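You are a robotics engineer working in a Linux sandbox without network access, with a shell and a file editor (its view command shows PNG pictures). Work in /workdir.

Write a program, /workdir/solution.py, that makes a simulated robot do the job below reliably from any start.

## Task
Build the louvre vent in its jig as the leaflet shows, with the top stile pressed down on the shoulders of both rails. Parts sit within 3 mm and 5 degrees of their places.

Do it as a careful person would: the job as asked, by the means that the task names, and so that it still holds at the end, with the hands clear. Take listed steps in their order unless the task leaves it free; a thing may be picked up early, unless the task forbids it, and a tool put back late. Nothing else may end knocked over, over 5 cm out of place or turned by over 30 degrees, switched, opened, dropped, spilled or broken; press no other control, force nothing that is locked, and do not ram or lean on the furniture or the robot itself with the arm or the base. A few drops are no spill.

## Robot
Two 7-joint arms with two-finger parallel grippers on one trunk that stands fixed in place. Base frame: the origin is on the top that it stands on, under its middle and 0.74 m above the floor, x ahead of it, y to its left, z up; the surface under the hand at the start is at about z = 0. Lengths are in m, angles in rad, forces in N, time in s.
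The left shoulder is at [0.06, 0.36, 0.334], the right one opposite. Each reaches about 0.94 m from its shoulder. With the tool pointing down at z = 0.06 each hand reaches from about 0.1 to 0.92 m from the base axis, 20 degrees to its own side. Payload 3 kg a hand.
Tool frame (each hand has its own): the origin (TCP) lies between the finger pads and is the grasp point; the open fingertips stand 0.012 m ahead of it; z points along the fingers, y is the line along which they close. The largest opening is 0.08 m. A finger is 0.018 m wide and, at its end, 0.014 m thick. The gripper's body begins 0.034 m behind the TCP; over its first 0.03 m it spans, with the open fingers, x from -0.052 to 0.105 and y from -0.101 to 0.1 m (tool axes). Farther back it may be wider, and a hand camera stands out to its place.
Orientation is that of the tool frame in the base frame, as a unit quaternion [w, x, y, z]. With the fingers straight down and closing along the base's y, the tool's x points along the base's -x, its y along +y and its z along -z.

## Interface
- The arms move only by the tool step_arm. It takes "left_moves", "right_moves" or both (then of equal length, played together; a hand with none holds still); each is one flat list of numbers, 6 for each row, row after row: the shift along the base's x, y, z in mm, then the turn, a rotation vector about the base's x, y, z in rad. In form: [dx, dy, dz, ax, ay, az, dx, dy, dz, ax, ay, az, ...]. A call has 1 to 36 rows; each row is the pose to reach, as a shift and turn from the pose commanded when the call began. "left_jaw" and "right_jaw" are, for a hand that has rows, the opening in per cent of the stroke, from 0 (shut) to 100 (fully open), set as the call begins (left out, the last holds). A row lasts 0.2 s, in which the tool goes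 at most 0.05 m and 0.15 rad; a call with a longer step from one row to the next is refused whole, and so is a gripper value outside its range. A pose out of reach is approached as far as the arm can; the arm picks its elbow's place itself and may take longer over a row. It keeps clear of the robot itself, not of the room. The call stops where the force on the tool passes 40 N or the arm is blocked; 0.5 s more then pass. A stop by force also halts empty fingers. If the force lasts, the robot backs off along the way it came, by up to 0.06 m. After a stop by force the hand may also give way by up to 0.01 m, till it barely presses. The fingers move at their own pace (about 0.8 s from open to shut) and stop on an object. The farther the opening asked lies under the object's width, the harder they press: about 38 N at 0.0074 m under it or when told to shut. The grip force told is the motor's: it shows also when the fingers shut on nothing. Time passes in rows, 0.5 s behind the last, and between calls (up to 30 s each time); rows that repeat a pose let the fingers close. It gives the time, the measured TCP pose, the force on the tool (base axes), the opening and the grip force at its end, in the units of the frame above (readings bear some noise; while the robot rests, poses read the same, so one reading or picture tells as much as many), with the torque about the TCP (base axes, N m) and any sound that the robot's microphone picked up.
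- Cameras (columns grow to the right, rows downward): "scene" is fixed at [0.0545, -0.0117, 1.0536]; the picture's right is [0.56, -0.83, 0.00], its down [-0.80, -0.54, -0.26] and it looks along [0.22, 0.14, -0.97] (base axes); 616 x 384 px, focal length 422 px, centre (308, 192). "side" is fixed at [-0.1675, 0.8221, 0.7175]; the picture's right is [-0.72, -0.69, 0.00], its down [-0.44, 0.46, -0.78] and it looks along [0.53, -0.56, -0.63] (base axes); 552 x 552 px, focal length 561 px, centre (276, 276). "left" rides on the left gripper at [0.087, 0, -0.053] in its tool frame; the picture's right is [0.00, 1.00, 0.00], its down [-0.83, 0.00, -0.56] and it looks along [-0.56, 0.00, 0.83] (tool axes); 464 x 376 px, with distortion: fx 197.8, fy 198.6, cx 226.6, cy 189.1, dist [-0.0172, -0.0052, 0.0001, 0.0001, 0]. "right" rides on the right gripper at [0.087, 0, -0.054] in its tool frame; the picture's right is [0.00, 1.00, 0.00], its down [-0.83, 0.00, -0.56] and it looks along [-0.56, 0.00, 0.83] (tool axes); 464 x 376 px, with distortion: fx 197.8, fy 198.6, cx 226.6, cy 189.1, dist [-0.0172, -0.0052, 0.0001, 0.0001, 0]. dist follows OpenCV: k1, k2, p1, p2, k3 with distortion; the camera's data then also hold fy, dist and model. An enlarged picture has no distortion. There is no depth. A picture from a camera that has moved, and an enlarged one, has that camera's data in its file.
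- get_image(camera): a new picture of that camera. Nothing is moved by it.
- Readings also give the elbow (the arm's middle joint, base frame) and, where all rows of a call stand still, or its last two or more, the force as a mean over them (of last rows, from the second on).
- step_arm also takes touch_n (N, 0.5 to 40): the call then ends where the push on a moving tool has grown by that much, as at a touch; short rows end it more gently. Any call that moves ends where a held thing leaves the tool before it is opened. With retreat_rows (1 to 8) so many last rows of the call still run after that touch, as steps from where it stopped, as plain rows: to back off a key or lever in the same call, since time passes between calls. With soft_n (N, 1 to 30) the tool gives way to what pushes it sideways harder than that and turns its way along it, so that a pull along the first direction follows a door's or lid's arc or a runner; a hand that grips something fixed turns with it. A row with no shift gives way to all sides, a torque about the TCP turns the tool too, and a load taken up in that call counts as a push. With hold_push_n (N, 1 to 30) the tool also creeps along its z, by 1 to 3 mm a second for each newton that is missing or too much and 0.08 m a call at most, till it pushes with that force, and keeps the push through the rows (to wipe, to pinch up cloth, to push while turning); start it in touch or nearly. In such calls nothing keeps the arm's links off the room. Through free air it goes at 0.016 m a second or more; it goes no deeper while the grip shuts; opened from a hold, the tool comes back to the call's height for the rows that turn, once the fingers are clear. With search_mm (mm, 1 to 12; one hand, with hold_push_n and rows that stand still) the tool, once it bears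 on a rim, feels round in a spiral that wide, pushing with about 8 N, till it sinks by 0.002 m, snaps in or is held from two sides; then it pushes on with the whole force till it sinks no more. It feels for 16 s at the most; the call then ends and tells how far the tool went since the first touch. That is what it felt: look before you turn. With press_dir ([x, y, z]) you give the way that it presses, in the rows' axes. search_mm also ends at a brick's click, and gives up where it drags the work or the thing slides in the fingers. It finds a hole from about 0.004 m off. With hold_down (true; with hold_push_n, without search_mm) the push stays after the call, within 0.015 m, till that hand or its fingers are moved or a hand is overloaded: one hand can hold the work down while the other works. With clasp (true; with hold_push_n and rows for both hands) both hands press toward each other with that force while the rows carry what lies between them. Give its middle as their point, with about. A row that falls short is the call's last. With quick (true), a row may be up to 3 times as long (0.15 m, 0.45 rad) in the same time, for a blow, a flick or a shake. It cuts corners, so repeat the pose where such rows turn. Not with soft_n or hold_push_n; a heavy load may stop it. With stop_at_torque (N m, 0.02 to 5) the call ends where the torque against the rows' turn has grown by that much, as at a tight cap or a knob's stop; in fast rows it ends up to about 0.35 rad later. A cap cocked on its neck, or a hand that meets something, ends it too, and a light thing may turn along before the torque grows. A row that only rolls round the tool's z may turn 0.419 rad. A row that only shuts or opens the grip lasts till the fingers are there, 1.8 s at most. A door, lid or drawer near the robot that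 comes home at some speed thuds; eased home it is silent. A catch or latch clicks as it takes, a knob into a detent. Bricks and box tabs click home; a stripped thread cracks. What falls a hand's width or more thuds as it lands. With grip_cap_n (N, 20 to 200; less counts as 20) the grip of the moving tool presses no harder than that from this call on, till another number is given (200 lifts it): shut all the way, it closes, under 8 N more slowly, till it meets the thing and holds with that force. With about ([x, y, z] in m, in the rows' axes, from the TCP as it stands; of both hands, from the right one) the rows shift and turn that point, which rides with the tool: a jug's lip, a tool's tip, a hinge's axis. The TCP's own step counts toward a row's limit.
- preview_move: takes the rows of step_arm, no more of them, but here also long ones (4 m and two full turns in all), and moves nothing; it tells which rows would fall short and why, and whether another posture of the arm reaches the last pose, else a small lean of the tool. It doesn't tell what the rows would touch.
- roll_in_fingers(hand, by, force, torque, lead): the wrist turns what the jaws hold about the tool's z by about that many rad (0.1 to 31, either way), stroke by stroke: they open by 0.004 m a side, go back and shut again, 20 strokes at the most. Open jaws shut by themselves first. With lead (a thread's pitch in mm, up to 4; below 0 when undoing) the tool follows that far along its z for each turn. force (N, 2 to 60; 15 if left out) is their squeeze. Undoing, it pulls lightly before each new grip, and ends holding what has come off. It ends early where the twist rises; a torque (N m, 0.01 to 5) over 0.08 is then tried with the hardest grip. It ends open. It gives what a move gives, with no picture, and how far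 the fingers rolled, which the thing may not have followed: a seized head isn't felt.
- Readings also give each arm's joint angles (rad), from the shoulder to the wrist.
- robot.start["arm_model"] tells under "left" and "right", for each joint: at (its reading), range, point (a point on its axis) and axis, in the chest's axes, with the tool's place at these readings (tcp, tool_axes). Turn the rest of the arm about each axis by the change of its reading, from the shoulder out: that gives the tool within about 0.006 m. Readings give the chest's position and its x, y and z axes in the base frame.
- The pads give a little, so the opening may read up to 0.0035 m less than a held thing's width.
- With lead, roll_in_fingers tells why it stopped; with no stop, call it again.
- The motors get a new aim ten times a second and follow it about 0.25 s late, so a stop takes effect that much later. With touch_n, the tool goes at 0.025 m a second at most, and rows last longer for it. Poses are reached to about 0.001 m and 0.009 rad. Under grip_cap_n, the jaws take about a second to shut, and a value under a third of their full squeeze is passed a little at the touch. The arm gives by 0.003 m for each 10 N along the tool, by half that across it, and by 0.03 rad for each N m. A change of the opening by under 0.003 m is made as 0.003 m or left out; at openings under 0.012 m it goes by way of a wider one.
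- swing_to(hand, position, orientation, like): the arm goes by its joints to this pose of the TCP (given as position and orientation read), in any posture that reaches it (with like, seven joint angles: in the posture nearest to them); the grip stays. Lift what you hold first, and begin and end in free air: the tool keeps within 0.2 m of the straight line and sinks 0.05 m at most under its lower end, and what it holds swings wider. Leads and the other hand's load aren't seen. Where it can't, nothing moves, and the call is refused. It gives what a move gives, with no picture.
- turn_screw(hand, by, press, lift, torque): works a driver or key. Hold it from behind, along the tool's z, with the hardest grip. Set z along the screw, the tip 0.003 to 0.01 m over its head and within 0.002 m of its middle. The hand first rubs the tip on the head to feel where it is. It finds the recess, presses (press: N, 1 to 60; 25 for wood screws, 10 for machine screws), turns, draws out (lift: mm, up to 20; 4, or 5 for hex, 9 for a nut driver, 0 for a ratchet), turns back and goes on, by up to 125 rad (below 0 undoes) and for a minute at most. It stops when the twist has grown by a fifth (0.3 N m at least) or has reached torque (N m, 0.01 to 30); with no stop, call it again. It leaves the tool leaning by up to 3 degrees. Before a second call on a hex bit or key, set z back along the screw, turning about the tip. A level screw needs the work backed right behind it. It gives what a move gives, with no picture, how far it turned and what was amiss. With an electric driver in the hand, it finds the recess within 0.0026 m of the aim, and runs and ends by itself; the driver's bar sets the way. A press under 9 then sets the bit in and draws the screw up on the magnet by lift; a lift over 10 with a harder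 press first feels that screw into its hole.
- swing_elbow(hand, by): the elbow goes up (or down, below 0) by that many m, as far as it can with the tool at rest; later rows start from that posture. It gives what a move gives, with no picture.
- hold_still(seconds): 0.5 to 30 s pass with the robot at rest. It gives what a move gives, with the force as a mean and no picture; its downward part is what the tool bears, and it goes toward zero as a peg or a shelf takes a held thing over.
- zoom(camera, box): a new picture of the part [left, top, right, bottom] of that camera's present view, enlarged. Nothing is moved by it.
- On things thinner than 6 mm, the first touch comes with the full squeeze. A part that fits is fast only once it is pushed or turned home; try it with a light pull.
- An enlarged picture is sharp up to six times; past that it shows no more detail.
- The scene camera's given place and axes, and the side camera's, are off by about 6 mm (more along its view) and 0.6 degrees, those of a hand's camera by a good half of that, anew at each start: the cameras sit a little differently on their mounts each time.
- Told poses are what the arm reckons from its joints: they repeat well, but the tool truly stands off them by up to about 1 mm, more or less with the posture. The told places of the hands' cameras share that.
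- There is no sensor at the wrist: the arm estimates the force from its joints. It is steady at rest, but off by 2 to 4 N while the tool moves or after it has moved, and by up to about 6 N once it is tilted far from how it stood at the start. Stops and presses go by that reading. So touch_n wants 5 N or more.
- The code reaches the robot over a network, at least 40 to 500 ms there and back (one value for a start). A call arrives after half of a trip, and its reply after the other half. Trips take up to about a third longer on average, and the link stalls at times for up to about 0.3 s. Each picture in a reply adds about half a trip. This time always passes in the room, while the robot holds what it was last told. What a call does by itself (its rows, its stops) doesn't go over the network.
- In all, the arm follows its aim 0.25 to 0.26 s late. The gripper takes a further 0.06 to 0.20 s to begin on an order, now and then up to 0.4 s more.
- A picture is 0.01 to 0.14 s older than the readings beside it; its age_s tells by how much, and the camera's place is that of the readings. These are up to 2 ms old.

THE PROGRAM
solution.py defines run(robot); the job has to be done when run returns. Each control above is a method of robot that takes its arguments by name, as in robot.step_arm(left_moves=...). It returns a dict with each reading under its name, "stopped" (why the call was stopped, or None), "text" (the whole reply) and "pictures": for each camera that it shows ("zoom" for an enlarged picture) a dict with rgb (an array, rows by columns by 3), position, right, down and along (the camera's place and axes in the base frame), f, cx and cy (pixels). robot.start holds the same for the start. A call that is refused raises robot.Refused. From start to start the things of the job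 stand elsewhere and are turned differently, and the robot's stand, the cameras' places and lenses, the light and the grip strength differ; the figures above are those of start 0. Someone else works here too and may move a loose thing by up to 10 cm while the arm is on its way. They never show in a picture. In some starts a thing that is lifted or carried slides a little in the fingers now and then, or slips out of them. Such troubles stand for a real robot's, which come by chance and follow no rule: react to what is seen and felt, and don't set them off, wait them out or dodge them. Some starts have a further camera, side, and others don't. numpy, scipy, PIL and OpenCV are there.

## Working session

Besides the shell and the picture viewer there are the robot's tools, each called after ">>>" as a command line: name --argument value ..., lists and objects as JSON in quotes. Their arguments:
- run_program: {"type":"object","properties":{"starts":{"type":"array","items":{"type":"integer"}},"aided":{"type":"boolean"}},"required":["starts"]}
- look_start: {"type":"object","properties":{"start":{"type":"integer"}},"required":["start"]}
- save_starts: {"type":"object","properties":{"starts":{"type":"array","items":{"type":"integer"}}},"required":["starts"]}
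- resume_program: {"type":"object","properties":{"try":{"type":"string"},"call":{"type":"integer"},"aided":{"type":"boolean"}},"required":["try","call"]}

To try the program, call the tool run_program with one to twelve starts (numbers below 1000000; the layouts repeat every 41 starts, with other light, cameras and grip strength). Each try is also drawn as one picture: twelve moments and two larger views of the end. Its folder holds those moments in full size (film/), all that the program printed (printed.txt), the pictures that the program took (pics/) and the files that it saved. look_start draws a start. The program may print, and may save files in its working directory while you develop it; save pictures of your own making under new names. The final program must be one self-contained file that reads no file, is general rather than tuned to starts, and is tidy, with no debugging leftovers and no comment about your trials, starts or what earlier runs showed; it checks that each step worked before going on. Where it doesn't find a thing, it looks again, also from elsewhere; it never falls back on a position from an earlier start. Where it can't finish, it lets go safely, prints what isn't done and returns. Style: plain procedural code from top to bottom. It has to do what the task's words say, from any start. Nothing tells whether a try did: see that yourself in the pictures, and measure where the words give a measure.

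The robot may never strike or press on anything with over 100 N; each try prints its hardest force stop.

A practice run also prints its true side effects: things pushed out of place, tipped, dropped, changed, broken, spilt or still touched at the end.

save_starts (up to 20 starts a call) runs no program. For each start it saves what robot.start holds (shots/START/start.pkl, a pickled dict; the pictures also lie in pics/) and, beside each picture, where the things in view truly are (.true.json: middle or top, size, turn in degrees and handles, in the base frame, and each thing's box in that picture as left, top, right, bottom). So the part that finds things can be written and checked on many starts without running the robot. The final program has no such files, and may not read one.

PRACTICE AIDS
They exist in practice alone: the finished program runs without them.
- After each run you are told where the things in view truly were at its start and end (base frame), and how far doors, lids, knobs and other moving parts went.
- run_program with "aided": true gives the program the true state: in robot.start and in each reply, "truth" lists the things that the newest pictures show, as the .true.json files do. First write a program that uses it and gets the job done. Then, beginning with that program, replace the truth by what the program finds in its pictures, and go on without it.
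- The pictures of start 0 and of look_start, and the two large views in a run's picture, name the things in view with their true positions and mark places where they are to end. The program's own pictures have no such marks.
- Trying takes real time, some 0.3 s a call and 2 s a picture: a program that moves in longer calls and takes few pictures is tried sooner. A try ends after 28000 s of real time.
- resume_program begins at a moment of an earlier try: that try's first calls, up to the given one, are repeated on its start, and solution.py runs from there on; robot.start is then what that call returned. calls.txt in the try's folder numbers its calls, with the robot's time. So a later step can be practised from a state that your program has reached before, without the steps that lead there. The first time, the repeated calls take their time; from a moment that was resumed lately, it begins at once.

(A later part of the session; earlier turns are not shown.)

View /workdir/view/g.png

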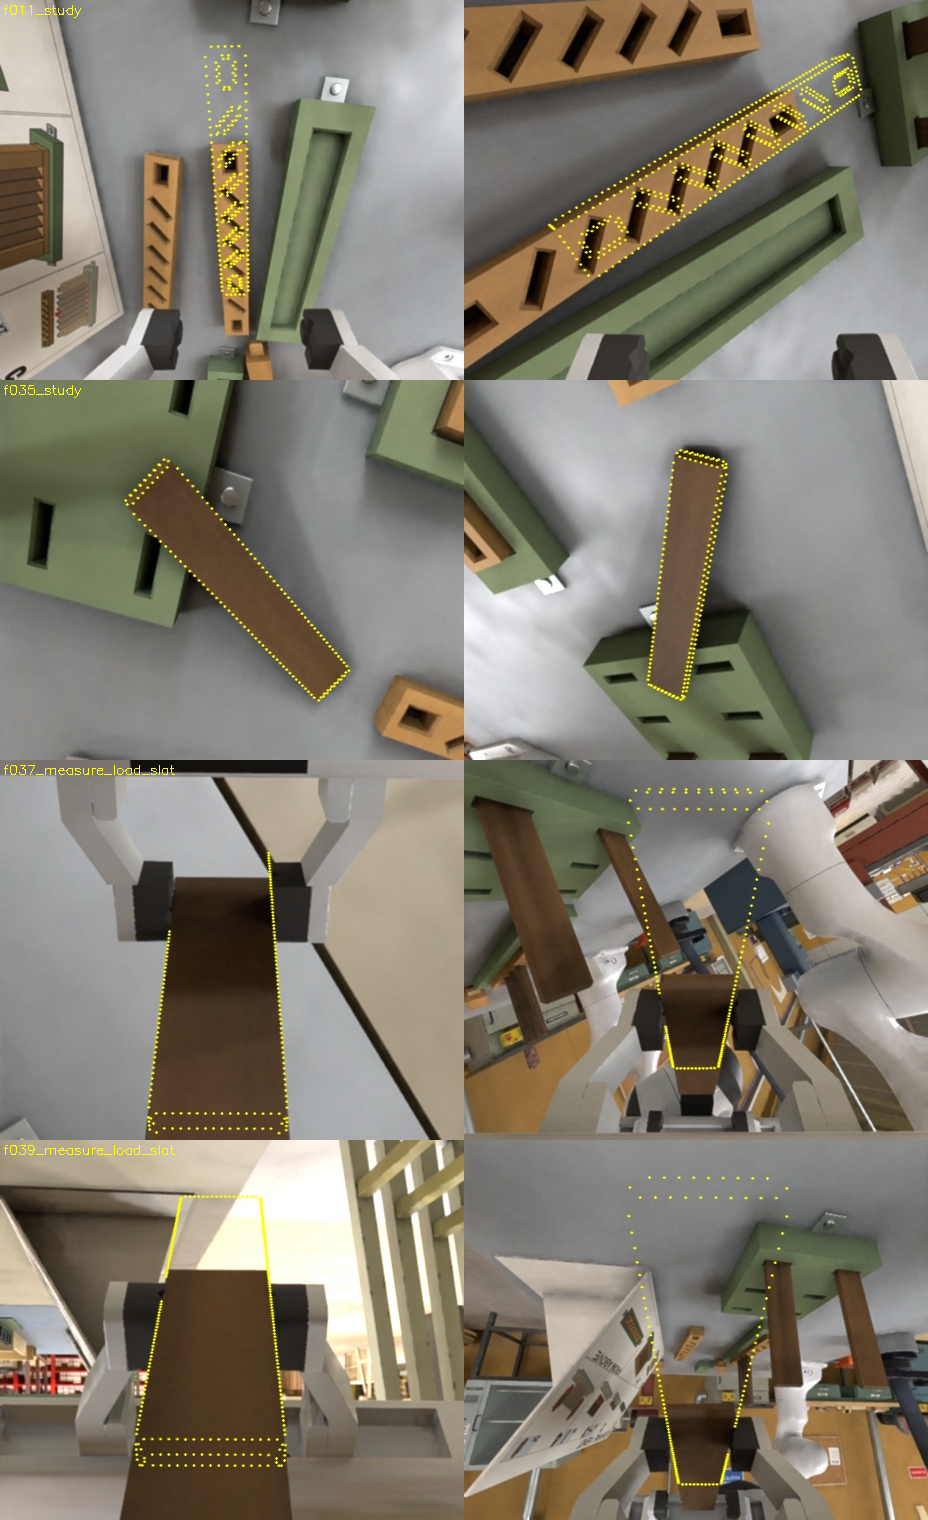

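```bash
cd /workdir && cat build.sh && wc -l src/* && cat src/a_geom.py src/b_kit.py src/c_arm.py
```

```text
#!/bin/sh
cd /workdir/src && cat [a-z]_*.py > ../dev/lib.py && cd .. && python3 -m py_compile dev/lib.py && if [ "$1" = final ]; then cp dev/lib.py solution.py; else cat dev/lib.py dev/wrap.py > solution.py; fi
  152 src/a_geom.py
  106 src/b_kit.py
  131 src/c_arm.py
  285 src/d_plan.py
  124 src/e_fit.py
  105 src/f_find.py
  111 src/g_act.py
  206 src/h_know.py
  247 src/i_job.py
 1467 total
"""Builds the louvre vent in its jig: bottom stile, six slats, two rails, top stile.

The hand cameras find each thing by its colour and measure it by laying a model on its edges.
Every grip and way is planned against boxes that stand for the things and the robot.
"""
import itertools

import cv2
import numpy as np
from scipy.optimize import least_squares
from scipy.sparse.csgraph import dijkstra
from scipy.spatial.transform import Rotation

MM = 0.001
DEG = np.pi / 180
X, Y, Z = np.eye(3)


class Record:
    """A bundle of named values."""

    def __init__(self, **fields):
        self.__dict__.update(fields)


class Setback(Exception):
    """A step did not work out."""


# ---------------------------------------------------------------- poses (4 x 4 matrices, singly or in arrays)

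def pose(position=(0, 0, 0), axes=np.eye(3)):
    T = np.zeros(np.broadcast_shapes(np.shape(position)[:-1], np.shape(axes)[:-2]) + (4, 4))
    T[..., :3, :3], T[..., :3, 3], T[..., 3, 3] = axes, position, 1
    return T


def rotation(vector):
    return Rotation.from_rotvec(np.reshape(vector, (-1, 3))).as_matrix().reshape(np.shape(vector)[:-1] + (3, 3))


def shift(x=0.0, y=0.0, z=0.0):
    return pose(np.stack(np.broadcast_arrays(x, y, z), -1))


def turn(axis, angle):
    return pose(axes=rotation(np.multiply.outer(angle, axis)))


def flat(x, y, z, yaw):
    return shift(x, y, z) @ turn(Z, yaw)


def inv(T):
    return np.linalg.inv(T)


def apply(T, points):
    return np.asarray(points, float) @ T[..., :3, :3].swapaxes(-1, -2) + (T[:3, 3] if T.ndim == 2 else T[..., None, :3, 3])


def difference(A, B):
    """Shift and rotation vector, in base axes, that lead from pose A to pose B."""
    way = B[..., :3, 3] - A[..., :3, 3]
    twist = Rotation.from_matrix((B[..., :3, :3] @ A[..., :3, :3].swapaxes(-1, -2)).reshape(-1, 3, 3)).as_rotvec()
    return np.concatenate([way, twist.reshape(way.shape)], -1)


def moved(T, six):
    """Pose T shifted, and turned about its own origin, in base axes."""
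    return pose(T[..., :3, 3] + six[..., :3], rotation(six[..., 3:]) @ T[..., :3, :3])


def raised(T, height):
    return shift(z=height) @ T


def length(v):
    return np.linalg.norm(v, axis=-1)


def unit(v):
    return v / length(v)[..., None]


def dot(a, b):
    return np.sum(a * b, axis=-1)


def axes_along(z, near_y):
    """Axes with this z, and y as near as can be to the given direction."""
    x = unit(np.cross(near_y, z))
    return np.stack([x, np.cross(unit(z), x), unit(z)], -1)


# ---------------------------------------------------------------- boxes: poses with half sizes and a rounding in the last row

FAR = 0.03


def box(T, half, rounding=0.0):
    return np.vstack([T[:3], np.r_[half, rounding]])


def block(x, y, z, rounding=0.0):
    limits = np.array([x, y, z])
    return box(pose(limits.mean(1)), np.ptp(limits, axis=1) / 2, rounding)


def rod(start, end, radius):
    way = np.subtract(end, start)
    return box(pose(start + way / 2, axes_along(way, np.array([0.36, 0.48, 0.8]))), (0, 0, length(way) / 2), radius)


def carried(T, boxes):
    """The boxes in the base frame when their own frame is at T."""
    result = T[..., None, :, :3] @ boxes[..., :3, :]
    result[..., :3, 3] += T[..., None, :3, 3]
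    result[..., 3, :] = boxes[..., 3, :]
    return result


def clearance(bodies, obstacles):
    """The least distance between two sets of boxes, up to FAR; below 0 where they overlap."""
    A, B = np.broadcast_arrays(bodies[..., :, None, :, :], obstacles[..., None, :, :, :])
    offset = np.einsum("...i,...ij->...j", A[..., :3, 3] - B[..., :3, 3], B[..., :3, :3])
    size = (length(bodies[..., 3, :3]) + bodies[..., 3, 3])[..., None] + B[..., 3, 3]
    near = length(np.maximum(np.abs(offset) - B[..., 3, :3], 0)) - size < FAR
    A, B, offset = A[near], B[near], offset[near]
    edges = A[:, :3, :3].swapaxes(1, 2) @ B[:, :3, :3]
    on_a = offset
    for _ in range(3):
        on_b = np.clip(on_a, -B[:, 3, :3], B[:, 3, :3])
        on_a = offset + np.einsum("ni,nij->nj", np.clip(dot(edges, (on_b - offset)[:, None]), -A[:, 3, :3], A[:, 3, :3]), edges)
    crossed = np.cross(edges[:, :, None], np.eye(3)).reshape(-1, 9, 3)
    axes = unit(np.concatenate([np.broadcast_to(np.eye(3), edges.shape), edges, crossed, (on_a - on_b)[:, None]], 1) + 1e-9)
    apart = np.abs(axes @ offset[..., None]) - np.abs(axes) @ B[:, 3, :3, None] - np.abs(axes @ edges.swapaxes(1, 2)) @ A[:, 3, :3, None]
    gaps = np.full(near.shape, FAR)
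    gaps[near] = apart.max((1, 2)) - A[:, 3, 3] - B[:, 3, 3]
    return gaps.min((-1, -2), initial=FAR)


def hidden(points, eye, boxes):
    """Which points have a box between them and the eye."""
    result = np.zeros(len(points), bool)
    for cover in boxes:
        start, half = (points - cover[:3, 3]) @ cover[:3, :3], cover[3, :3] + cover[3, 3]
        way = (eye - points) @ cover[:3, :3] + 1e-12
        one, other = (-half - start) / way, (half - start) / way
        near, far = np.minimum(one, other).max(1), np.maximum(one, other).min(1)
        result |= (near < far) & (far > 0.004) & (near < 1)
    return result


# ---------------------------------------------------------------- the kit, measured in mm

CORNERS = np.array([[1, 1], [-1, 1], [-1, -1], [1, -1]])
SIDES = np.array([[0, 1, 0], [-1, 0, 0], [0, -1, 0], [1, 0, 0]])


def ring(z, half_x, half_y):
    return np.c_[CORNERS * [half_x, half_y], np.full(4, z)] * MM


def solid_edges(sections):
    """Edges (start, end, normals of both faces) of a stack of rectangles (z, half x, half y)."""
    rings = [ring(*section) for section in sections]
    faces = [[-Z] * 4]
    for low, high in zip(rings, rings[1:]):
        faces.append([unit(np.cross(low[(k + 1) % 4] - low[k], high[k] - low[k])) for k in range(4)])
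    faces.append([Z] * 4)
    edges = []
    for i, k in itertools.product(range(len(rings)), range(4)):
        edges.append([rings[i][k], rings[i][(k + 1) % 4], faces[i][k], faces[i + 1][k]])
        if i:
            edges.append([rings[i - 1][k], rings[i][k], faces[i][k - 1], faces[i][k]])
    return np.array(edges)


def hole_edges(mouth, half_x, half_y):
    """Rim and throat of a chamfered hole that opens along the z of the pose 'mouth'."""
    rim, throat = ring(0, half_x + 2, half_y + 2), ring(-2, half_x, half_y)
    edges = []
    for k in range(4):
        slope = unit(Z - SIDES[k])
        edges.append([rim[k], rim[(k + 1) % 4], Z, slope])
        edges.append([throat[k], throat[(k + 1) % 4], slope, -SIDES[k]])
    edges = np.array(edges) @ mouth[:3, :3].T
    edges[:, :2] += mouth[:3, 3]
    return edges


def grips(closing, approach, width, face, depths, offsets, tilts):
    """Rows of (tool pose in the part's frame, width, cost) for fingers that reach 'depth' past a face of the part."""
    found = []
    for side, flip, depth, offset, tilt in itertools.product((1, -1), (1, -1), depths, offsets, tilts):
        tip = 12 * np.cos(tilt * DEG) + 9 * np.sin(abs(tilt) * DEG)
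        position = np.cross(closing, approach) * offset - side * approach * (face - depth + tip)
        cost = abs(tilt) / 40 + abs(offset) / 80 + 0.4 * (max(depths) - depth) / max(depths)
        found.append((pose(position * MM, axes_along(side * approach, flip * closing)) @ turn(Y, tilt * DEG), width * MM, cost))
    return found


def shape(name, colour, solids, holes=(), holds=()):
    """A model of convex solids, with holes (mouth, half x, half y) in the first of them, and the grips that hold it."""
    groups = [solid_edges(sections) for sections in solids] + [hole_edges(*hole) for hole in holes]
    counts = [len(group) for group in groups]
    boxes = []
    for sections in solids:
        z, half_x, half_y = np.array(sections).T * MM
        boxes.append(box(shift(z=(z[0] + z[-1]) / 2), (half_x.max(), half_y.max(), (z[-1] - z[0]) / 2)))
    model = Record(name=name, colour=colour, edges=np.concatenate(groups), boxes=np.array(boxes),
                   owner=np.repeat(list(range(len(solids))) + [0] * len(holes), counts),
                   hollow=np.repeat(np.arange(len(groups)) >= len(solids), counts))
    model.half = np.abs(model.edges[:, 0]).max(0)
    model.rest = turn(Y, np.pi / 2) if model.half.argmax() == 2 else np.eye(4)
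    model.grips, model.widths, model.grip_costs = [np.array([hold[k] for hold in holds]) for k in range(3)]
    return model


def mirrored(sections):
    return [(-z, half_x, half_y) for z, half_x, half_y in sections[::-1]]


TILTS = (0, -15, 15, -30, 30, -45, 45)
SLOTS = [flat((k - 2.5) * 30 * MM, 0, 12 * MM, 45 * DEG) for k in range(6)]
MORTISES = [shift(side * 112 * MM, 0, 12 * MM) for side in (-1, 1)]
RACK_SLOTS = [shift(x * MM, y * MM, 33 * MM) for x in (-42.3, 42.3) for y in (-52.3, 0, 52.3)]
STILE_HOLES = [(slot, 14.1, 3.1) for slot in SLOTS] + [(mortise, 10.1, 6.1) for mortise in MORTISES]
TENON = [(55, 10, 6), (75.8, 10, 6), (79, 7.7, 3.7)]
SLAT_END = [(76.5, 14, 3), (79, 12.3, 1.25)]

STILE = shape("stile", "wood", [[(-12, 130, 17), (12, 130, 17)]],
              STILE_HOLES + [(turn(Y, np.pi) @ mouth @ turn(Z, -2 * np.arctan2(mouth[1, 0], mouth[0, 0])), a, b) for mouth, a, b in STILE_HOLES],
              grips(Y, Z, 34, 12, (10, 18), (0, -30, 30, -70, 70, -110, 110), TILTS[:5])
              + grips(Z, Y, 24, 17, (22,), (0, -60, 60, -90, 90), TILTS[:5]))
RAIL = shape("rail", "wood", [[(-55, 18, 17), (55, 18, 17)], TENON, mirrored(TENON)], (),
             grips(Y, Z, 12, 79, (22,), (0,), TILTS) + grips(X, Z, 20, 79, (20,), (-5, 5), TILTS)
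             + grips(X, Y, 36, 17, (18, 28), (0, -20, 20, -40, 40), TILTS)
             + grips(Y, X, 34, 18, (18, 28), (0, -20, 20, -40, 40), TILTS))
SLAT = shape("slat", "slat", [mirrored(SLAT_END) + SLAT_END], (),
             grips(Y, Z, 6, 79, (20,), (0, -4, 4), TILTS)
             + grips(X, Z, 28, 79, (20,), (0,), TILTS[:3])
             + grips(X, Y, 28, 3, (5.2, 12), (0, -25, 25, -45, 45, -65, 65), TILTS[:3])
             + grips(Y, X, 6, 14, (22,), (0, -25, 25, -45, 45, -65, 65), TILTS))
JIG = shape("jig", "green", [[(0, 155, 35), (23.7, 155, 35)]], [(shift(z=23.7 * MM), 130.5, 17.5)])
RACK = shape("slat rack", "green", [[(0, 70.5, 70.5), (33, 70.5, 70.5)]])
STAND = shape("rail stand", "green", [[(0, 28, 65), (30, 28, 65)]], [(shift(0, y * MM, 30 * MM), 10.2, 6.3) for y in (-40, 40)])
LEAFLET = shape("leaflet", "paper", [[(-4, 163, 210), (0, 163, 210)]])
LEAFLET.rest = turn(Y, -54 * DEG) @ shift(163 * MM)
LEAFLET.boxes = np.array([block((-0.163, 0.163), (-0.218, 0.218), (-0.17, 0))])
JIG.boxes = np.array([JIG.boxes[0], block((-0.176, 0.176), (-0.011, 0.011), (0, 0.005))])
RACK.boxes = np.array([RACK.boxes[0], block((-0.011, 0.011), (-0.092, 0.092), (0, 0.005))])
STAND.boxes = np.array([STAND.boxes[0], block((-0.011, 0.011), (-0.086, 0.086), (0, 0.005))])

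HALF_TURNS = np.array([np.eye(4), turn(Z, np.pi), turn(X, np.pi), turn(Y, np.pi)])
STILE.symmetries, RAIL.symmetries, SLAT.symmetries = HALF_TURNS[:2], HALF_TURNS, HALF_TURNS
KIT = {JIG: 1, RACK: 1, STAND: 1, SLAT: 6, LEAFLET: 1, STILE: 2, RAIL: 2}


# ---------------------------------------------------------------- the robot's shape and kinematics

MOUNT = pose((0.087, 0, -0.0535), axes_along(np.array([-0.562, 0, 0.827]), -X))
GRIPPER = np.array([block((-0.009, 0.009), (0, 0.014), (-0.006, 0.012)), block((-0.009, 0.009), (-0.014, 0), (-0.006, 0.012)),
                    block((-0.0105, 0.0105), (0.002, 0.021), (-0.034, -0.012)), block((-0.0105, 0.0105), (-0.021, -0.002), (-0.034, -0.012)),
                    block((-0.022, 0.022), (-0.101, 0.101), (-0.1, -0.036), 0.006),
                    block((-0.052, 0), (-0.02, 0.02), (-0.1, -0.04), 0.006),
                    block((0, 0.115), (-0.022, 0.022), (-0.1, -0.037), 0.006)])
TABLE = block((-1, 2), (-2, 2), (-1, 0))[None]
CAMERA_POST = np.array([rod((0, 0, 0), (0, 0, 0.045), 0.052), block((-0.13, 0.07), (-0.03, 0.03), (0.08, 0.125)), rod((-0.005, 0, 0.1), (-0.2, 0, 1), 0.028)])
OUT_OF_BOUNDS = np.array([block((-1, -0.38), (-2, 2), (0, 2)), block((1, 2), (-2, 2), (0, 2)), block((-1, 2), (0.92, 2), (0, 2)),
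                          block((-1, 2), (-2, -0.92), (0, 2)), block((-1, 2), (-2, -0.62), (0, 0.3))])
PARK = np.array([0, -0.6, -0.55, 2.15, 0, 1.8, -2.05])


def read_arm(start, name):
    """The arm's joint axes and links, in the posture of its model."""
    model, chest = start["arm_model"][name], np.array(start["chest position"])
    axes, points = unit(np.array(model["axis"])), np.array(model["point"]) + chest
    twists = np.zeros((7, 4, 4))
    twists[:, :3, :3], twists[:, :3, 3] = np.cross(np.eye(3), axes[:, None]), np.cross(points, axes)
    tool = pose(model["tcp"] + chest, Rotation.from_matrix(np.array(model["tool_axes"]).T).as_matrix())
    shoulder, _, upper, elbow, wrist, _, flange = points
    forearm = unit(axes[4] * dot(axes[4], wrist - elbow))
    bulge = axes[5] * np.sign(axes[5] @ np.cross(forearm, Z) * shoulder[1])
    links = [(2, shoulder - 0.07 * axes[1], shoulder + 0.07 * axes[1], 0.065), (3, shoulder, upper, 0.07),
             (4, elbow - 0.055 * axes[3], elbow + 0.055 * axes[3], 0.07), (5, wrist - 0.38 * forearm, wrist, 0.065),
             (5, wrist - 0.2 * forearm + 0.05 * bulge, wrist + 0.075 * bulge, 0.055),
             (6, wrist, flange, 0.06), (7, *apply(tool, [(0, 0, -0.24), (0, 0, -0.13)]), 0.055),
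             (7, *apply(tool, [(0, -0.06, -0.125), (0, 0.06, -0.125)]), 0.04)]
    foot = shoulder * [1, 1, 0]
    return Record(name=name, at=np.array(model["at"]), range=np.array(model["range"]), axes=axes, points=points, twists=twists, tool=tool,
                  link_numbers=[link[0] for link in links], links=np.array([rod(*link[1:]) for link in links]),
                  base=np.array([rod(foot, shoulder, 0.08), box(pose(foot + [-0.07, 0, 0]), (0.09, 0.11, 0.07))]),
                  lens=start["pictures"][name], correction=np.eye(4), white=None, load=None, grip=None, width=0.0)


def joint_motion(arm, k, reading):
    """How joint k moves what lies beyond it."""
    angle, twist = (reading - arm.at[k])[..., None, None], arm.twists[k]
    return np.eye(4) + np.sin(angle) * twist + (1 - np.cos(angle)) * (twist @ twist)


def link_motions(arm, joints):
    """How the base and the seven links have moved."""
    motions = [np.broadcast_to(np.eye(4), joints.shape[:-1] + (4, 4))]
    for k in range(7):
        motions.append(motions[-1] @ joint_motion(arm, k, joints[..., k]))
    return np.stack(motions, -3)


def tool_at(arm, joints):
    return link_motions(arm, joints)[..., 7, :, :] @ arm.tool


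def link_boxes(arm, joints):
    return carried(link_motions(arm, joints)[..., arm.link_numbers, :, :], arm.links[:, None])[..., 0, :, :]


def gripper_boxes(tool, opening):
    boxes = np.tile(GRIPPER, np.shape(opening) + (1, 1, 1))
    boxes[..., :4, 1, 3] += np.multiply.outer(opening, [0.5, -0.5, 0.5, -0.5])
    return carried(tool, boxes)


def angle_about(axis, a, b):
    """The turn about the axis that brings vector a toward vector b."""
    return np.arctan2(dot(axis, np.cross(a, b)), dot(a, b) - dot(axis, a) * dot(axis, b))


def angle_for_product(axis, a, b, product, sign):
    """The turn of vector a about the axis after which its scalar product with b has this value."""
    fixed = dot(axis, a) * dot(axis, b)
    cosine = (product - fixed) / np.hypot(dot(a, b) - fixed, dot(axis, np.cross(a, b)))
    return angle_about(axis, a, b) + sign * np.arccos(np.where(np.abs(cosine) <= 1, cosine, np.nan))


def postures(arm, goals):
    """All joint solutions (goals, postures, 7) for evenly spread angles of the last joint; NaN where there is none."""
    axes, (low, high) = arm.axes, arm.range.T
    shoulder, elbow, wrist = arm.points[[0, 3, 4]]
    last, wrist_side, shoulder_side = np.array(list(itertools.product(np.linspace(low[6] + 0.1, high[6] - 0.1, 48), (1, -1), (1, -1)))).T

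    def reading(k, change):
        return (arm.at[k] + change - low[k]) % (2 * np.pi) + low[k]

    def turned(k, value):
        return joint_motion(arm, k, value)[..., :3, :3]

    def times(matrix, vector):
        return (matrix @ vector[..., None])[..., 0]

    link6 = (goals @ inv(arm.tool))[:, None] @ joint_motion(arm, 6, 2 * arm.at[6] - last)
    span = link6[..., :3, :3] @ wrist + link6[..., :3, 3] - shoulder
    forearm, upper = wrist - elbow, shoulder - elbow
    q4 = reading(3, angle_for_product(axes[3], forearm, upper, (forearm @ forearm + upper @ upper - dot(span, span)) / 2, -1))
    span4 = forearm - times(turned(3, q4).swapaxes(-1, -2), upper)
    span6 = times(link6[..., :3, :3].swapaxes(-1, -2), span)
    q6 = reading(5, angle_for_product(axes[5], span6, axes[4], span4 @ axes[4], wrist_side))
    q5 = reading(4, angle_about(axes[4], times(turned(5, q6), span6), span4))
    link3 = link6[..., :3, :3] @ (turned(3, q4) @ turned(4, q5) @ turned(5, q6)).swapaxes(-1, -2)
    q2 = reading(1, angle_for_product(axes[1], axes[2], axes[0], link3 @ axes[2] @ axes[0], shoulder_side))
    q1 = reading(0, angle_about(axes[0], turned(1, q2) @ axes[2], link3 @ axes[2]))
    q3 = reading(2, angle_about(axes[2], axes[1], (turned(0, q1) @ turned(1, q2)).swapaxes(-1, -2) @ link3 @ axes[1]))
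    return np.stack([q1, q2, q3, q4, q5, q6, np.broadcast_to(last, q1.shape)], -1)


def follow(arm, joints, goals):
    """The joints after the tool has gone straight to the goals with the least motion; NaN where it cannot."""
    valid = np.isfinite(joints).all(-1)
    joints = np.where(valid[..., None], joints, arm.at)
    for _ in range(6):
        motions = link_motions(arm, joints)
        tool = motions[..., 7, :, :] @ arm.tool
        axes = dot(motions[..., :7, :3, :3], arm.axes[:, None])
        points = dot(motions[..., :7, :3, :3], arm.points[:, None]) + motions[..., :7, :3, 3]
        effect = np.concatenate([np.cross(axes, tool[..., None, :3, 3] - points), axes], -1)
        error = difference(tool, goals)
        step = effect @ np.linalg.solve(effect.swapaxes(-1, -2) @ effect + 1e-5 * np.eye(6), error[..., None])
        joints = joints + np.clip(step[..., 0], -0.3, 0.3)
    return np.where((valid & (length(error) < MM))[..., None], joints, np.nan)


def strain(arm, joints):
    """A cost that grows as the joints near their ends or leave the plain posture; infinite where they cannot be."""
    low, high = arm.range.T
    spare = np.minimum(joints - low - [0, 0, 0, 0.5, 0, 0, 0], high - joints)
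    cost = np.sum(0.012 / np.maximum(spare, 0.01) ** 2, -1) + joints ** 2 @ [0.05, 0, 0.1, 0, 0.1, 0, 0]
    return np.where(spare.min(-1) > 0.07, cost, np.inf)
```

```bash
cd /workdir && cat src/d_plan.py
```

```text
# ---------------------------------------------------------------- planning

BACK_OFF = 0.07
LIFT = 0.06
HOVER = 0.015
LEAN = 33 * DEG
LYING_THINGS = block((-1, 2), (-2, 2), (-1, 0.038))[None]


def boxes_of(things):
    return np.concatenate([np.zeros((0, 4, 4))] + [carried(thing.pose, thing.model.boxes) for thing in things])


def obstacles_for(job, arm, without=None):
    """What stands in this arm's way while the other one is parked; the table comes first."""
    things = [thing for thing in job.things if thing is not without]
    return np.concatenate([TABLE, CAMERA_POST, OUT_OF_BOUNDS, boxes_of(things), arm.other.base, link_boxes(arm.other, PARK)[:2]])


def body_clearance(arm, joints, hand, obstacles):
    """Room between the arm's links and the obstacles, and between the arm's own parts. 'hand' holds boxes in the tool frame."""
    links = link_boxes(arm, joints)
    own = np.concatenate([np.broadcast_to(arm.base, joints.shape[:-1] + arm.base.shape), links[..., :4, :, :]], -3)
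    return np.minimum.reduce([clearance(links, obstacles), clearance(carried(tool_at(arm, joints), hand), own),
                              clearance(links[..., 3:, :, :], own[..., :3, :, :])])


def crowding(gap, least=0.0):
    """A cost for little room, infinite for too little."""
    return np.where(gap > least, 1.5 * np.exp(-np.maximum(gap - least, 0) / 0.006), np.inf)


def along(paths, steps=4):
    """More poses between those of each path."""
    share = np.arange(steps)[:, None] / steps
    between = moved(paths[:, :-1, None], share * difference(paths[:, :-1], paths[:, 1:])[:, :, None])
    return np.concatenate([between.reshape(len(paths), steps * (paths.shape[1] - 1), 4, 4), paths[:, -1:]], 1)


def add_postures(arm, paths, costs, obstacles, most=150):
    """Finds the best posture for each of the cheapest tool paths. Gives the whole costs, and the joints along each path."""
    def effort(joints):
        result = strain(arm, joints)
        good = np.isfinite(result)
        result[good] += crowding(body_clearance(arm, joints[good], GRIPPER[4:], obstacles), 0.008)
        return np.where(good, result + 0.1 * np.abs(joints - arm.joints).max(-1), np.inf)

    def best_of(joints, ratings, ranks):
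        return np.take_along_axis(joints, np.argsort(ratings, 1)[:, ranks, None], 1)

    total, joints = np.full(len(paths), np.inf), np.full(paths.shape[:2] + (7,), np.nan)
    chosen = np.argsort(costs)[:min(most, np.isfinite(costs).sum())]
    if len(chosen):
        tried = postures(arm, paths[chosen, 1])
        tried = best_of(tried, strain(arm, tried), np.r_[0:12, 12:48:2])
        tried = best_of(tried, effort(tried), [0, 1, 3, 7])
        tried = [follow(arm, tried, paths[chosen, :1]), tried]
        for k in range(2, paths.shape[1]):
            tried.append(follow(arm, tried[-1], paths[chosen, k, None]))
        tried = np.stack(tried, 2)
        efforts = effort(tried).max(2)
        total[chosen], joints[chosen] = costs[chosen] + efforts.min(1), tried[np.arange(len(chosen)), efforts.argmin(1)]
    return total, joints


def plan_picks(job, arm, part, places, numbers, most=150):
    """For the part at these places and its grips of these numbers: the cost, the opening to come with and the joints to start from."""
    model, obstacles = part.model, obstacles_for(job, arm, part)
    tools = places @ model.grips[numbers]
    paths = np.stack([tools @ shift(z=-BACK_OFF), tools, raised(tools, LIFT)], 1)
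    costs, openings = np.full(len(tools), np.inf), np.zeros(len(tools))
    usable = np.flatnonzero((tools[:, 2, 2] < -0.2) & (clearance(gripper_boxes(model.grips[numbers], model.widths[numbers] + 0.006), model.boxes) > 0.002))
    for spare, risk in ((0.018, 0.0), (0.012, 0.3), (0.007, 1.0)):
        opening = model.widths[numbers[usable]] + spare
        hands = gripper_boxes(along(paths[usable], 3), opening[:, None])
        cost = part.grip_costs[numbers[usable]] + risk + crowding(clearance(hands, obstacles[1:]).min(1))
        better = (cost < costs[usable]) & (clearance(hands[:, 3], TABLE) > 0)
        costs[usable[better]], openings[usable[better]] = cost[better], opening[better]
    costs, joints = add_postures(arm, paths, costs + 1 + tools[:, 2, 2], obstacles, most)
    return Record(costs=costs, openings=openings, joints=joints[:, 0])


def plan_puts(job, arm, part, seats, depth, grips, widths, lean):
    """For each grip: the cost of lowering the part by 'depth' into the best seat, that seat, the way in and its first joints."""
    model, obstacles = part.model, obstacles_for(job, arm, part)
    seats = (seats[:, None] @ model.symmetries).reshape(-1, 4, 4)
    ways = np.array([[0.045, 0, 0], [-0.045, 0, 0], [0, 0.045, 0], [0, -0.045, 0]]) if depth else np.zeros((1, 3))
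    hovers = np.repeat(raised(seats, depth + HOVER), len(ways), 0)
    entries = raised(hovers @ pose(np.tile(ways, (len(seats), 1))), 0.04 if depth < 0.02 else 0.005)
    seats = np.repeat(seats, len(ways), 0)
    entry_costs = crowding(clearance(carried(entries, model.boxes), obstacles), 0.012)
    entry_costs[clearance(carried(along(np.stack([entries, hovers], 1)), model.boxes), obstacles).min(1) < 0.003] = np.inf

    upright = (seats[:, None] @ grips)[..., 2, 2]
    s, g = np.nonzero((upright < -np.cos(lean)) & np.isfinite(entry_costs)[:, None])
    plan = Record(costs=np.full(len(grips), np.inf), seats={}, entries={}, joints={})
    if len(s):
        tools = seats[s] @ grips[g]
        paths = np.stack([entries[s] @ grips[g], hovers[s] @ grips[g], tools, tools @ shift(z=-0.05)], 1)
        gaps = clearance(gripper_boxes(paths, widths[g, None] + 0.004), obstacles)
        off_centre = length((tools - seats[s])[:, :2, 3])
        costs = entry_costs[s] + 0.5 * crowding(gaps.min(1), -0.002) + crowding(gaps[:, 0], 0.008) + 10 * (1 + upright[s, g]) + 15 * off_centre
        costs, joints = add_postures(arm, paths, costs, obstacles)
        for k in np.argsort(-costs):
            plan.costs[g[k]], plan.seats[g[k]], plan.entries[g[k]], plan.joints[g[k]] = costs[k], seats[s[k]], entries[s[k]], joints[k, 0]
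    return plan


def plan_meeting(job, giver, part, given, taken):
    """Where one hand can pass the part to the other: the cost, and the joints that both start from."""
    model, arms, random = part.model, (giver, giver.other), job.random
    meetings = pose(random.uniform((0.25, -0.35, 0.14), (0.6, 0.45, 0.4), (20000, 3)), Rotation.from_quat(random.normal(size=(20000, 4))).as_matrix())
    tools = [meetings @ given, meetings @ taken]
    wrists = [apply(tool, [(0, 0, -0.21)])[:, 0] for tool in tools]
    over_work = np.exp(-(length((meetings - job.jig.pose)[:, :2, 3]) / 0.25) ** 2)
    costs = 6 * meetings[:, 2, 3] + 1.5 * over_work
    guess = costs + 8 * np.maximum(0.2 - (wrists[0] - wrists[1])[:, 1] * np.sign(giver.points[0, 1]), 0)
    for arm, tool, wrist in zip(arms, tools, wrists):
        guess += 60 * (length(wrist - arm.points[0]) - 0.52) ** 2 + 20 * np.maximum(0.24 - wrist[:, 2], 0) + 3 * np.maximum(tool[:, 2, 2], 0)
    chosen = np.argsort(guess)[:250]
    costs = costs[chosen] + crowding(clearance(carried(meetings[chosen], model.boxes), obstacles_for(job, giver, part)), 0.02)
    joints = []
    for arm, tool, backs in zip(arms, tools, ((0, -BACK_OFF), (-BACK_OFF, 0))):
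        paths, obstacles = tool[chosen, None] @ shift(z=np.array(backs)), obstacles_for(job, arm, part)
        costs = costs + crowding(clearance(gripper_boxes(paths, 0.06), obstacles).min(1), 0.02)
        costs, found = add_postures(arm, paths, costs, obstacles)
        joints.append(found)
    good = np.flatnonzero(np.isfinite(costs))
    giving, taking = joints[0][good, :, None], joints[1][good, None]
    for arm, these, those in ((arms[0], giving, taking), (arms[1], taking, giving)):
        body = np.concatenate([link_boxes(arm.other, those), gripper_boxes(tool_at(arm.other, those), 0.06)], -3)
        costs[good] += crowding(clearance(link_boxes(arm, these), body).min((1, 2)), 0.008)
    best = np.argmin(costs)
    return Record(cost=costs[best], giver=joints[0][best, 0], taker=joints[1][best, 0])


def plan_transfer(job, part, step):
    """The cheapest way to bring the part into a seat of this step, with one hand or from hand to hand. None if there is none."""
    model, holders = part.model, [arm for arm in job.arms if arm.load is part]
    grips = np.concatenate([model.grips, [arm.grip for arm in holders] or np.zeros((0, 4, 4))])
    widths = np.r_[model.widths, [arm.width for arm in holders]]
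    puts = {arm: plan_puts(job, arm, part, step.seats, step.depth, grips, widths, LEAN) for arm in job.arms}
    picks, plans, pairs = {}, [], []
    for arm in job.arms:
        if holders:
            picks[arm] = Record(costs=np.r_[np.full(len(model.grips), np.inf), 0 if arm in holders else np.inf])
        else:
            picks[arm] = plan_picks(job, arm, part, part.pose, np.arange(len(grips)))
        costs = picks[arm].costs + puts[arm].costs
        plans.append(Record(cost=costs.min(), arm=arm, given=costs.argmin(), meeting=None))
        given, taken = np.flatnonzero(np.isfinite(picks[arm].costs)), np.flatnonzero(np.isfinite(puts[arm.other].costs[:len(model.grips)]))
        hands = [gripper_boxes(grips[k], widths[k] + spare) for k, spare in ((given, 0.012), (taken, 0.024))]
        costs = picks[arm].costs[given, None] + puts[arm.other].costs[taken] + part.grip_costs[taken] + 2 * crowding(clearance(hands[0][:, None], hands[1]), 0.012)
        pairs += [(costs[i, j], arm, given[i], taken[j]) for i, j in zip(*np.nonzero(np.isfinite(costs)))]
    pairs.sort(key=lambda pair: pair[0])
    for cost, arm, given, taken in pairs[:8] + pairs[8::max(len(pairs) // 12, 1)]:
        if min(known.cost for known in plans) > cost + 8:
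            meeting = plan_meeting(job, arm, part, grips[given], grips[taken])
            plans.append(Record(cost=cost + meeting.cost + 2, arm=arm, given=given, taken=taken, meeting=meeting))
    best = min(plans, key=lambda known: known.cost)
    best.picks, best.puts = picks[best.arm], puts[best.arm]
    return best if np.isfinite(best.cost) else None


def plan_drag(job, part, step):
    """How shut fingertips can draw a lying part to where it can be gripped, or nearer to such a place. None if they cannot."""
    model, lengthwise = part.model, np.argmax(part.model.half)
    obstacles = np.concatenate([obstacles_for(job, job.arms[0], part)[1:], job.arms[0].base])
    angles, distances = np.array(list(itertools.product(np.arange(0, 360, 22.5) * DEG, (0.02, 0.03, 0.04, 0.055, 0.075, 0.1, 0.14, 0.19)))).T
    slides = shift(distances * np.cos(angles), distances * np.sin(angles))
    ends = slides @ part.pose
    rubbing = clearance(carried(raised(along(np.stack([np.broadcast_to(part.pose, ends.shape), ends], 1), 10), 0.002), model.boxes), obstacles)
    free = (rubbing.min(1) > np.minimum(rubbing[:, 0], 0.004) - 0.001) & np.all(np.abs(ends[:, :2, 3] - [0.3, 0.05]) < [0.32, 0.52], 1)
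    slides, ends = slides[free], ends[free]
    from_above = np.argsort(model.grip_costs + 12 * (part.pose @ model.grips)[:, 2, 2])[:12]
    if not len(ends) or abs(part.pose[2, lengthwise]) > 0.5:
        return None
    room = clearance(gripper_boxes(ends[:, None] @ model.grips[from_above], model.widths[from_above] + 0.018), obstacles).max(1)
    gripping = np.full(len(ends), 8.0)
    for arm in job.arms:
        if np.isfinite(plan_puts(job, arm.other, part, step.seats, step.depth, model.grips, model.widths, LEAN).costs).any():
            picks = plan_picks(job, arm, part, np.repeat(ends, len(from_above), 0), np.tile(from_above, len(ends)), 600)
            gripping = np.minimum(gripping, picks.costs.reshape(len(ends), -1).min(1))
    worth = gripping - 150 * np.minimum(room, 0.02) + 4 * length(ends[:, :2, 3] - [0.42, 0]) + 6 * distances[free]

    shares, yaws, tilts = np.array(list(itertools.product((0, -0.3, 0.3, -0.6, 0.6), np.arange(0, 360, 22.5) * DEG, np.array(TILTS[:5]) * DEG))).T
    height = np.delete(np.abs(part.pose[2, :3]) * model.half, lengthwise).sum() + 0.009 * np.abs(np.sin(tilts)) + 0.014 * abs(part.pose[2, lengthwise])
    spots = part.pose[:3, 3] + np.outer(shares * model.half[lengthwise], part.pose[:3, lengthwise]) + np.outer(height, Z)
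    tools = pose(spots) @ turn(Z, yaws) @ turn(Y, np.pi + tilts) @ shift(z=-0.012)
    touches, best = np.stack([tools @ shift(z=-BACK_OFF), tools], 1), Record(cost=np.inf)
    for arm in job.arms:
        obstacles = obstacles_for(job, arm, part)

        def rated(paths, costs):
            gaps = clearance(gripper_boxes(along(paths, 3), 0.0), obstacles[1:]).min(1)
            return add_postures(arm, paths, costs + crowding(gaps, 0.001), obstacles, 400)

        handling = 4 * np.abs(shares) + 3 * np.abs(tilts)
        t, s = np.array(list(itertools.product(np.argsort(rated(touches, handling)[0])[:12], range(len(slides))))).T
        costs, joints = rated(np.concatenate([touches[t], slides[s, None] @ touches[t, ::-1]], 1), handling[t] + worth[s])
        n = costs.argmin()
        if costs[n] < best.cost:
            best = Record(cost=costs[n], arm=arm, joints=joints[n, 0], spot=inv(part.pose) @ tools[t[n]], slide=slides[s[n]])
    return best if np.isfinite(best.cost) else None


def plan_press(job, part, spot):
    """The arm that presses on this spot of the part with shut fingertips, and its joints above the spot."""
    tools = pose(spot) @ turn(Z, np.arange(0, 360, 15) * DEG) @ turn(Y, np.pi) @ shift(z=-0.012)
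    paths, plans = np.stack([raised(tools, 0.035), tools], 1), []
    for arm in job.arms:
        obstacles = obstacles_for(job, arm, part)
        costs, joints = add_postures(arm, paths, crowding(clearance(gripper_boxes(tools, 0.0), obstacles), -0.012), obstacles)
        plans.append((costs.min() + np.abs(arm.other.joints - PARK).max(), arm, joints[costs.argmin(), 0]))
    cost, arm, joints = min(plans, key=lambda plan: plan[0])
    if not np.isfinite(cost):
        raise Setback(f"no hand can press on the {part.model.name}")
    return arm, joints


def plan_looks(job, arm, points, covers, distance, count):
    """Stations (cost, joints) from which the arm's camera sees the points, each from another side."""
    yaw, tilt, roll = job.random.uniform((-np.pi, 0, -np.pi), (np.pi, 45 * DEG, np.pi), (300, 3)).T
    cameras = pose(points.mean(0)) @ turn(Z, yaw) @ turn(X, np.pi + tilt) @ turn(Z, roll) @ shift(z=-distance) @ turn(X, -10 * DEG)
    tools, obstacles = cameras @ inv(MOUNT), obstacles_for(job, arm)
    blocked = hidden(np.tile(points, (len(tools), 1)), np.repeat(cameras[:, :3, 3], len(points), 0), covers).reshape(len(tools), -1).mean(1)
    costs = 4 * blocked + crowding(clearance(gripper_boxes(tools, 0.08), obstacles), 0.025)
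    costs, joints = add_postures(arm, np.stack([tools, tools], 1), costs, obstacles, 100)
    stations, here = [], arm.joints
    while len(stations) < count and np.isfinite(costs).any():
        best = np.argmin(costs + np.nan_to_num(0.5 * np.abs(joints[:, 0] - here).max(1)))
        here = joints[best, 0]
        stations.append((costs[best], here))
        costs = costs + 2 * np.exp(-(length(difference(cameras[best], cameras)[:, 3:]) / (60 * DEG)) ** 2)
        costs = costs + 3 * np.exp(-(length((cameras - cameras[best])[:, :3, 3]) / distance / (30 * DEG)) ** 2)
    return stations


def load_boxes(arm):
    """The hand and what it holds, in the tool frame."""
    hand = gripper_boxes(np.eye(4), arm.opening)
    return np.concatenate([hand, carried(inv(arm.grip), arm.load.model.boxes)]) if arm.load else hand


def plan_route(job, arm, goal):
    """Postures through which the arm gets to the goal joints by straight joint moves, clear of everything."""
    other, hand = arm.other, load_boxes(arm)
    things = [thing for thing in job.things if thing is not arm.load and thing is not other.load]
    obstacles = np.concatenate([LYING_THINGS, CAMERA_POST, OUT_OF_BOUNDS, boxes_of(things), other.base, link_boxes(other, other.joints),
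                                carried(tool_at(other, other.joints), load_boxes(other))])

    def room(joints):
        return np.minimum(clearance(carried(tool_at(arm, joints), hand), obstacles), body_clearance(arm, joints, hand, obstacles))

    nodes, ends = [np.array([arm.joints, goal])], tool_at(arm, np.array([arm.joints, goal]))
    for height in (0.06, 0.12, 0.18, 0.26):
        nodes.append(follow(arm, nodes[-1], raised(ends, height)))
    random = job.random
    mixes = random.dirichlet((1, 1, 0.7), 240) @ np.array([arm.joints, goal, PARK * [1, 1, 0, 1, 0, 1, 1]])
    nodes = np.concatenate(nodes + [mixes + random.normal(size=mixes.shape) * random.uniform(0, 0.7, (len(mixes), 1))])
    nodes = nodes[(np.arange(len(nodes)) < 2) | np.isfinite(strain(arm, nodes))]
    gaps = room(nodes)
    kept = (np.arange(len(nodes)) < 2) | (gaps > 0.018)
    nodes, needed = nodes[kept], np.minimum(gaps[kept] - 0.002, 0.015)
    steps = nodes[:, None] - nodes
    times, checked = 0.6 + np.abs(steps).max(2) + 0.3 * length(steps), set()
    for _ in range(600):
        totals, following = dijkstra(times, indices=1, return_predecessors=True)
        if not np.isfinite(totals[0]):
            break
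        route = [0]
        while route[-1] != 1:
            route.append(following[route[-1]])
        for a, b in set(zip(route, route[1:])) - checked:
            share = np.linspace(0, 1, int(length(steps[a, b]) / 0.025) + 3)
            near_ends = np.minimum(needed[a] + 0.03 * share * length(steps[a, b]), needed[b] + 0.03 * (1 - share) * length(steps[a, b]))
            if np.any(room(nodes[a] + share[:, None] * steps[b, a]) < np.minimum(near_ends, 0.015)):
                times[a, b] = times[b, a] = np.inf
                break
            checked.add((a, b))
        else:
            return nodes[route[1:]]
    raise Setback(f"no free way for the {arm.name} arm")
```

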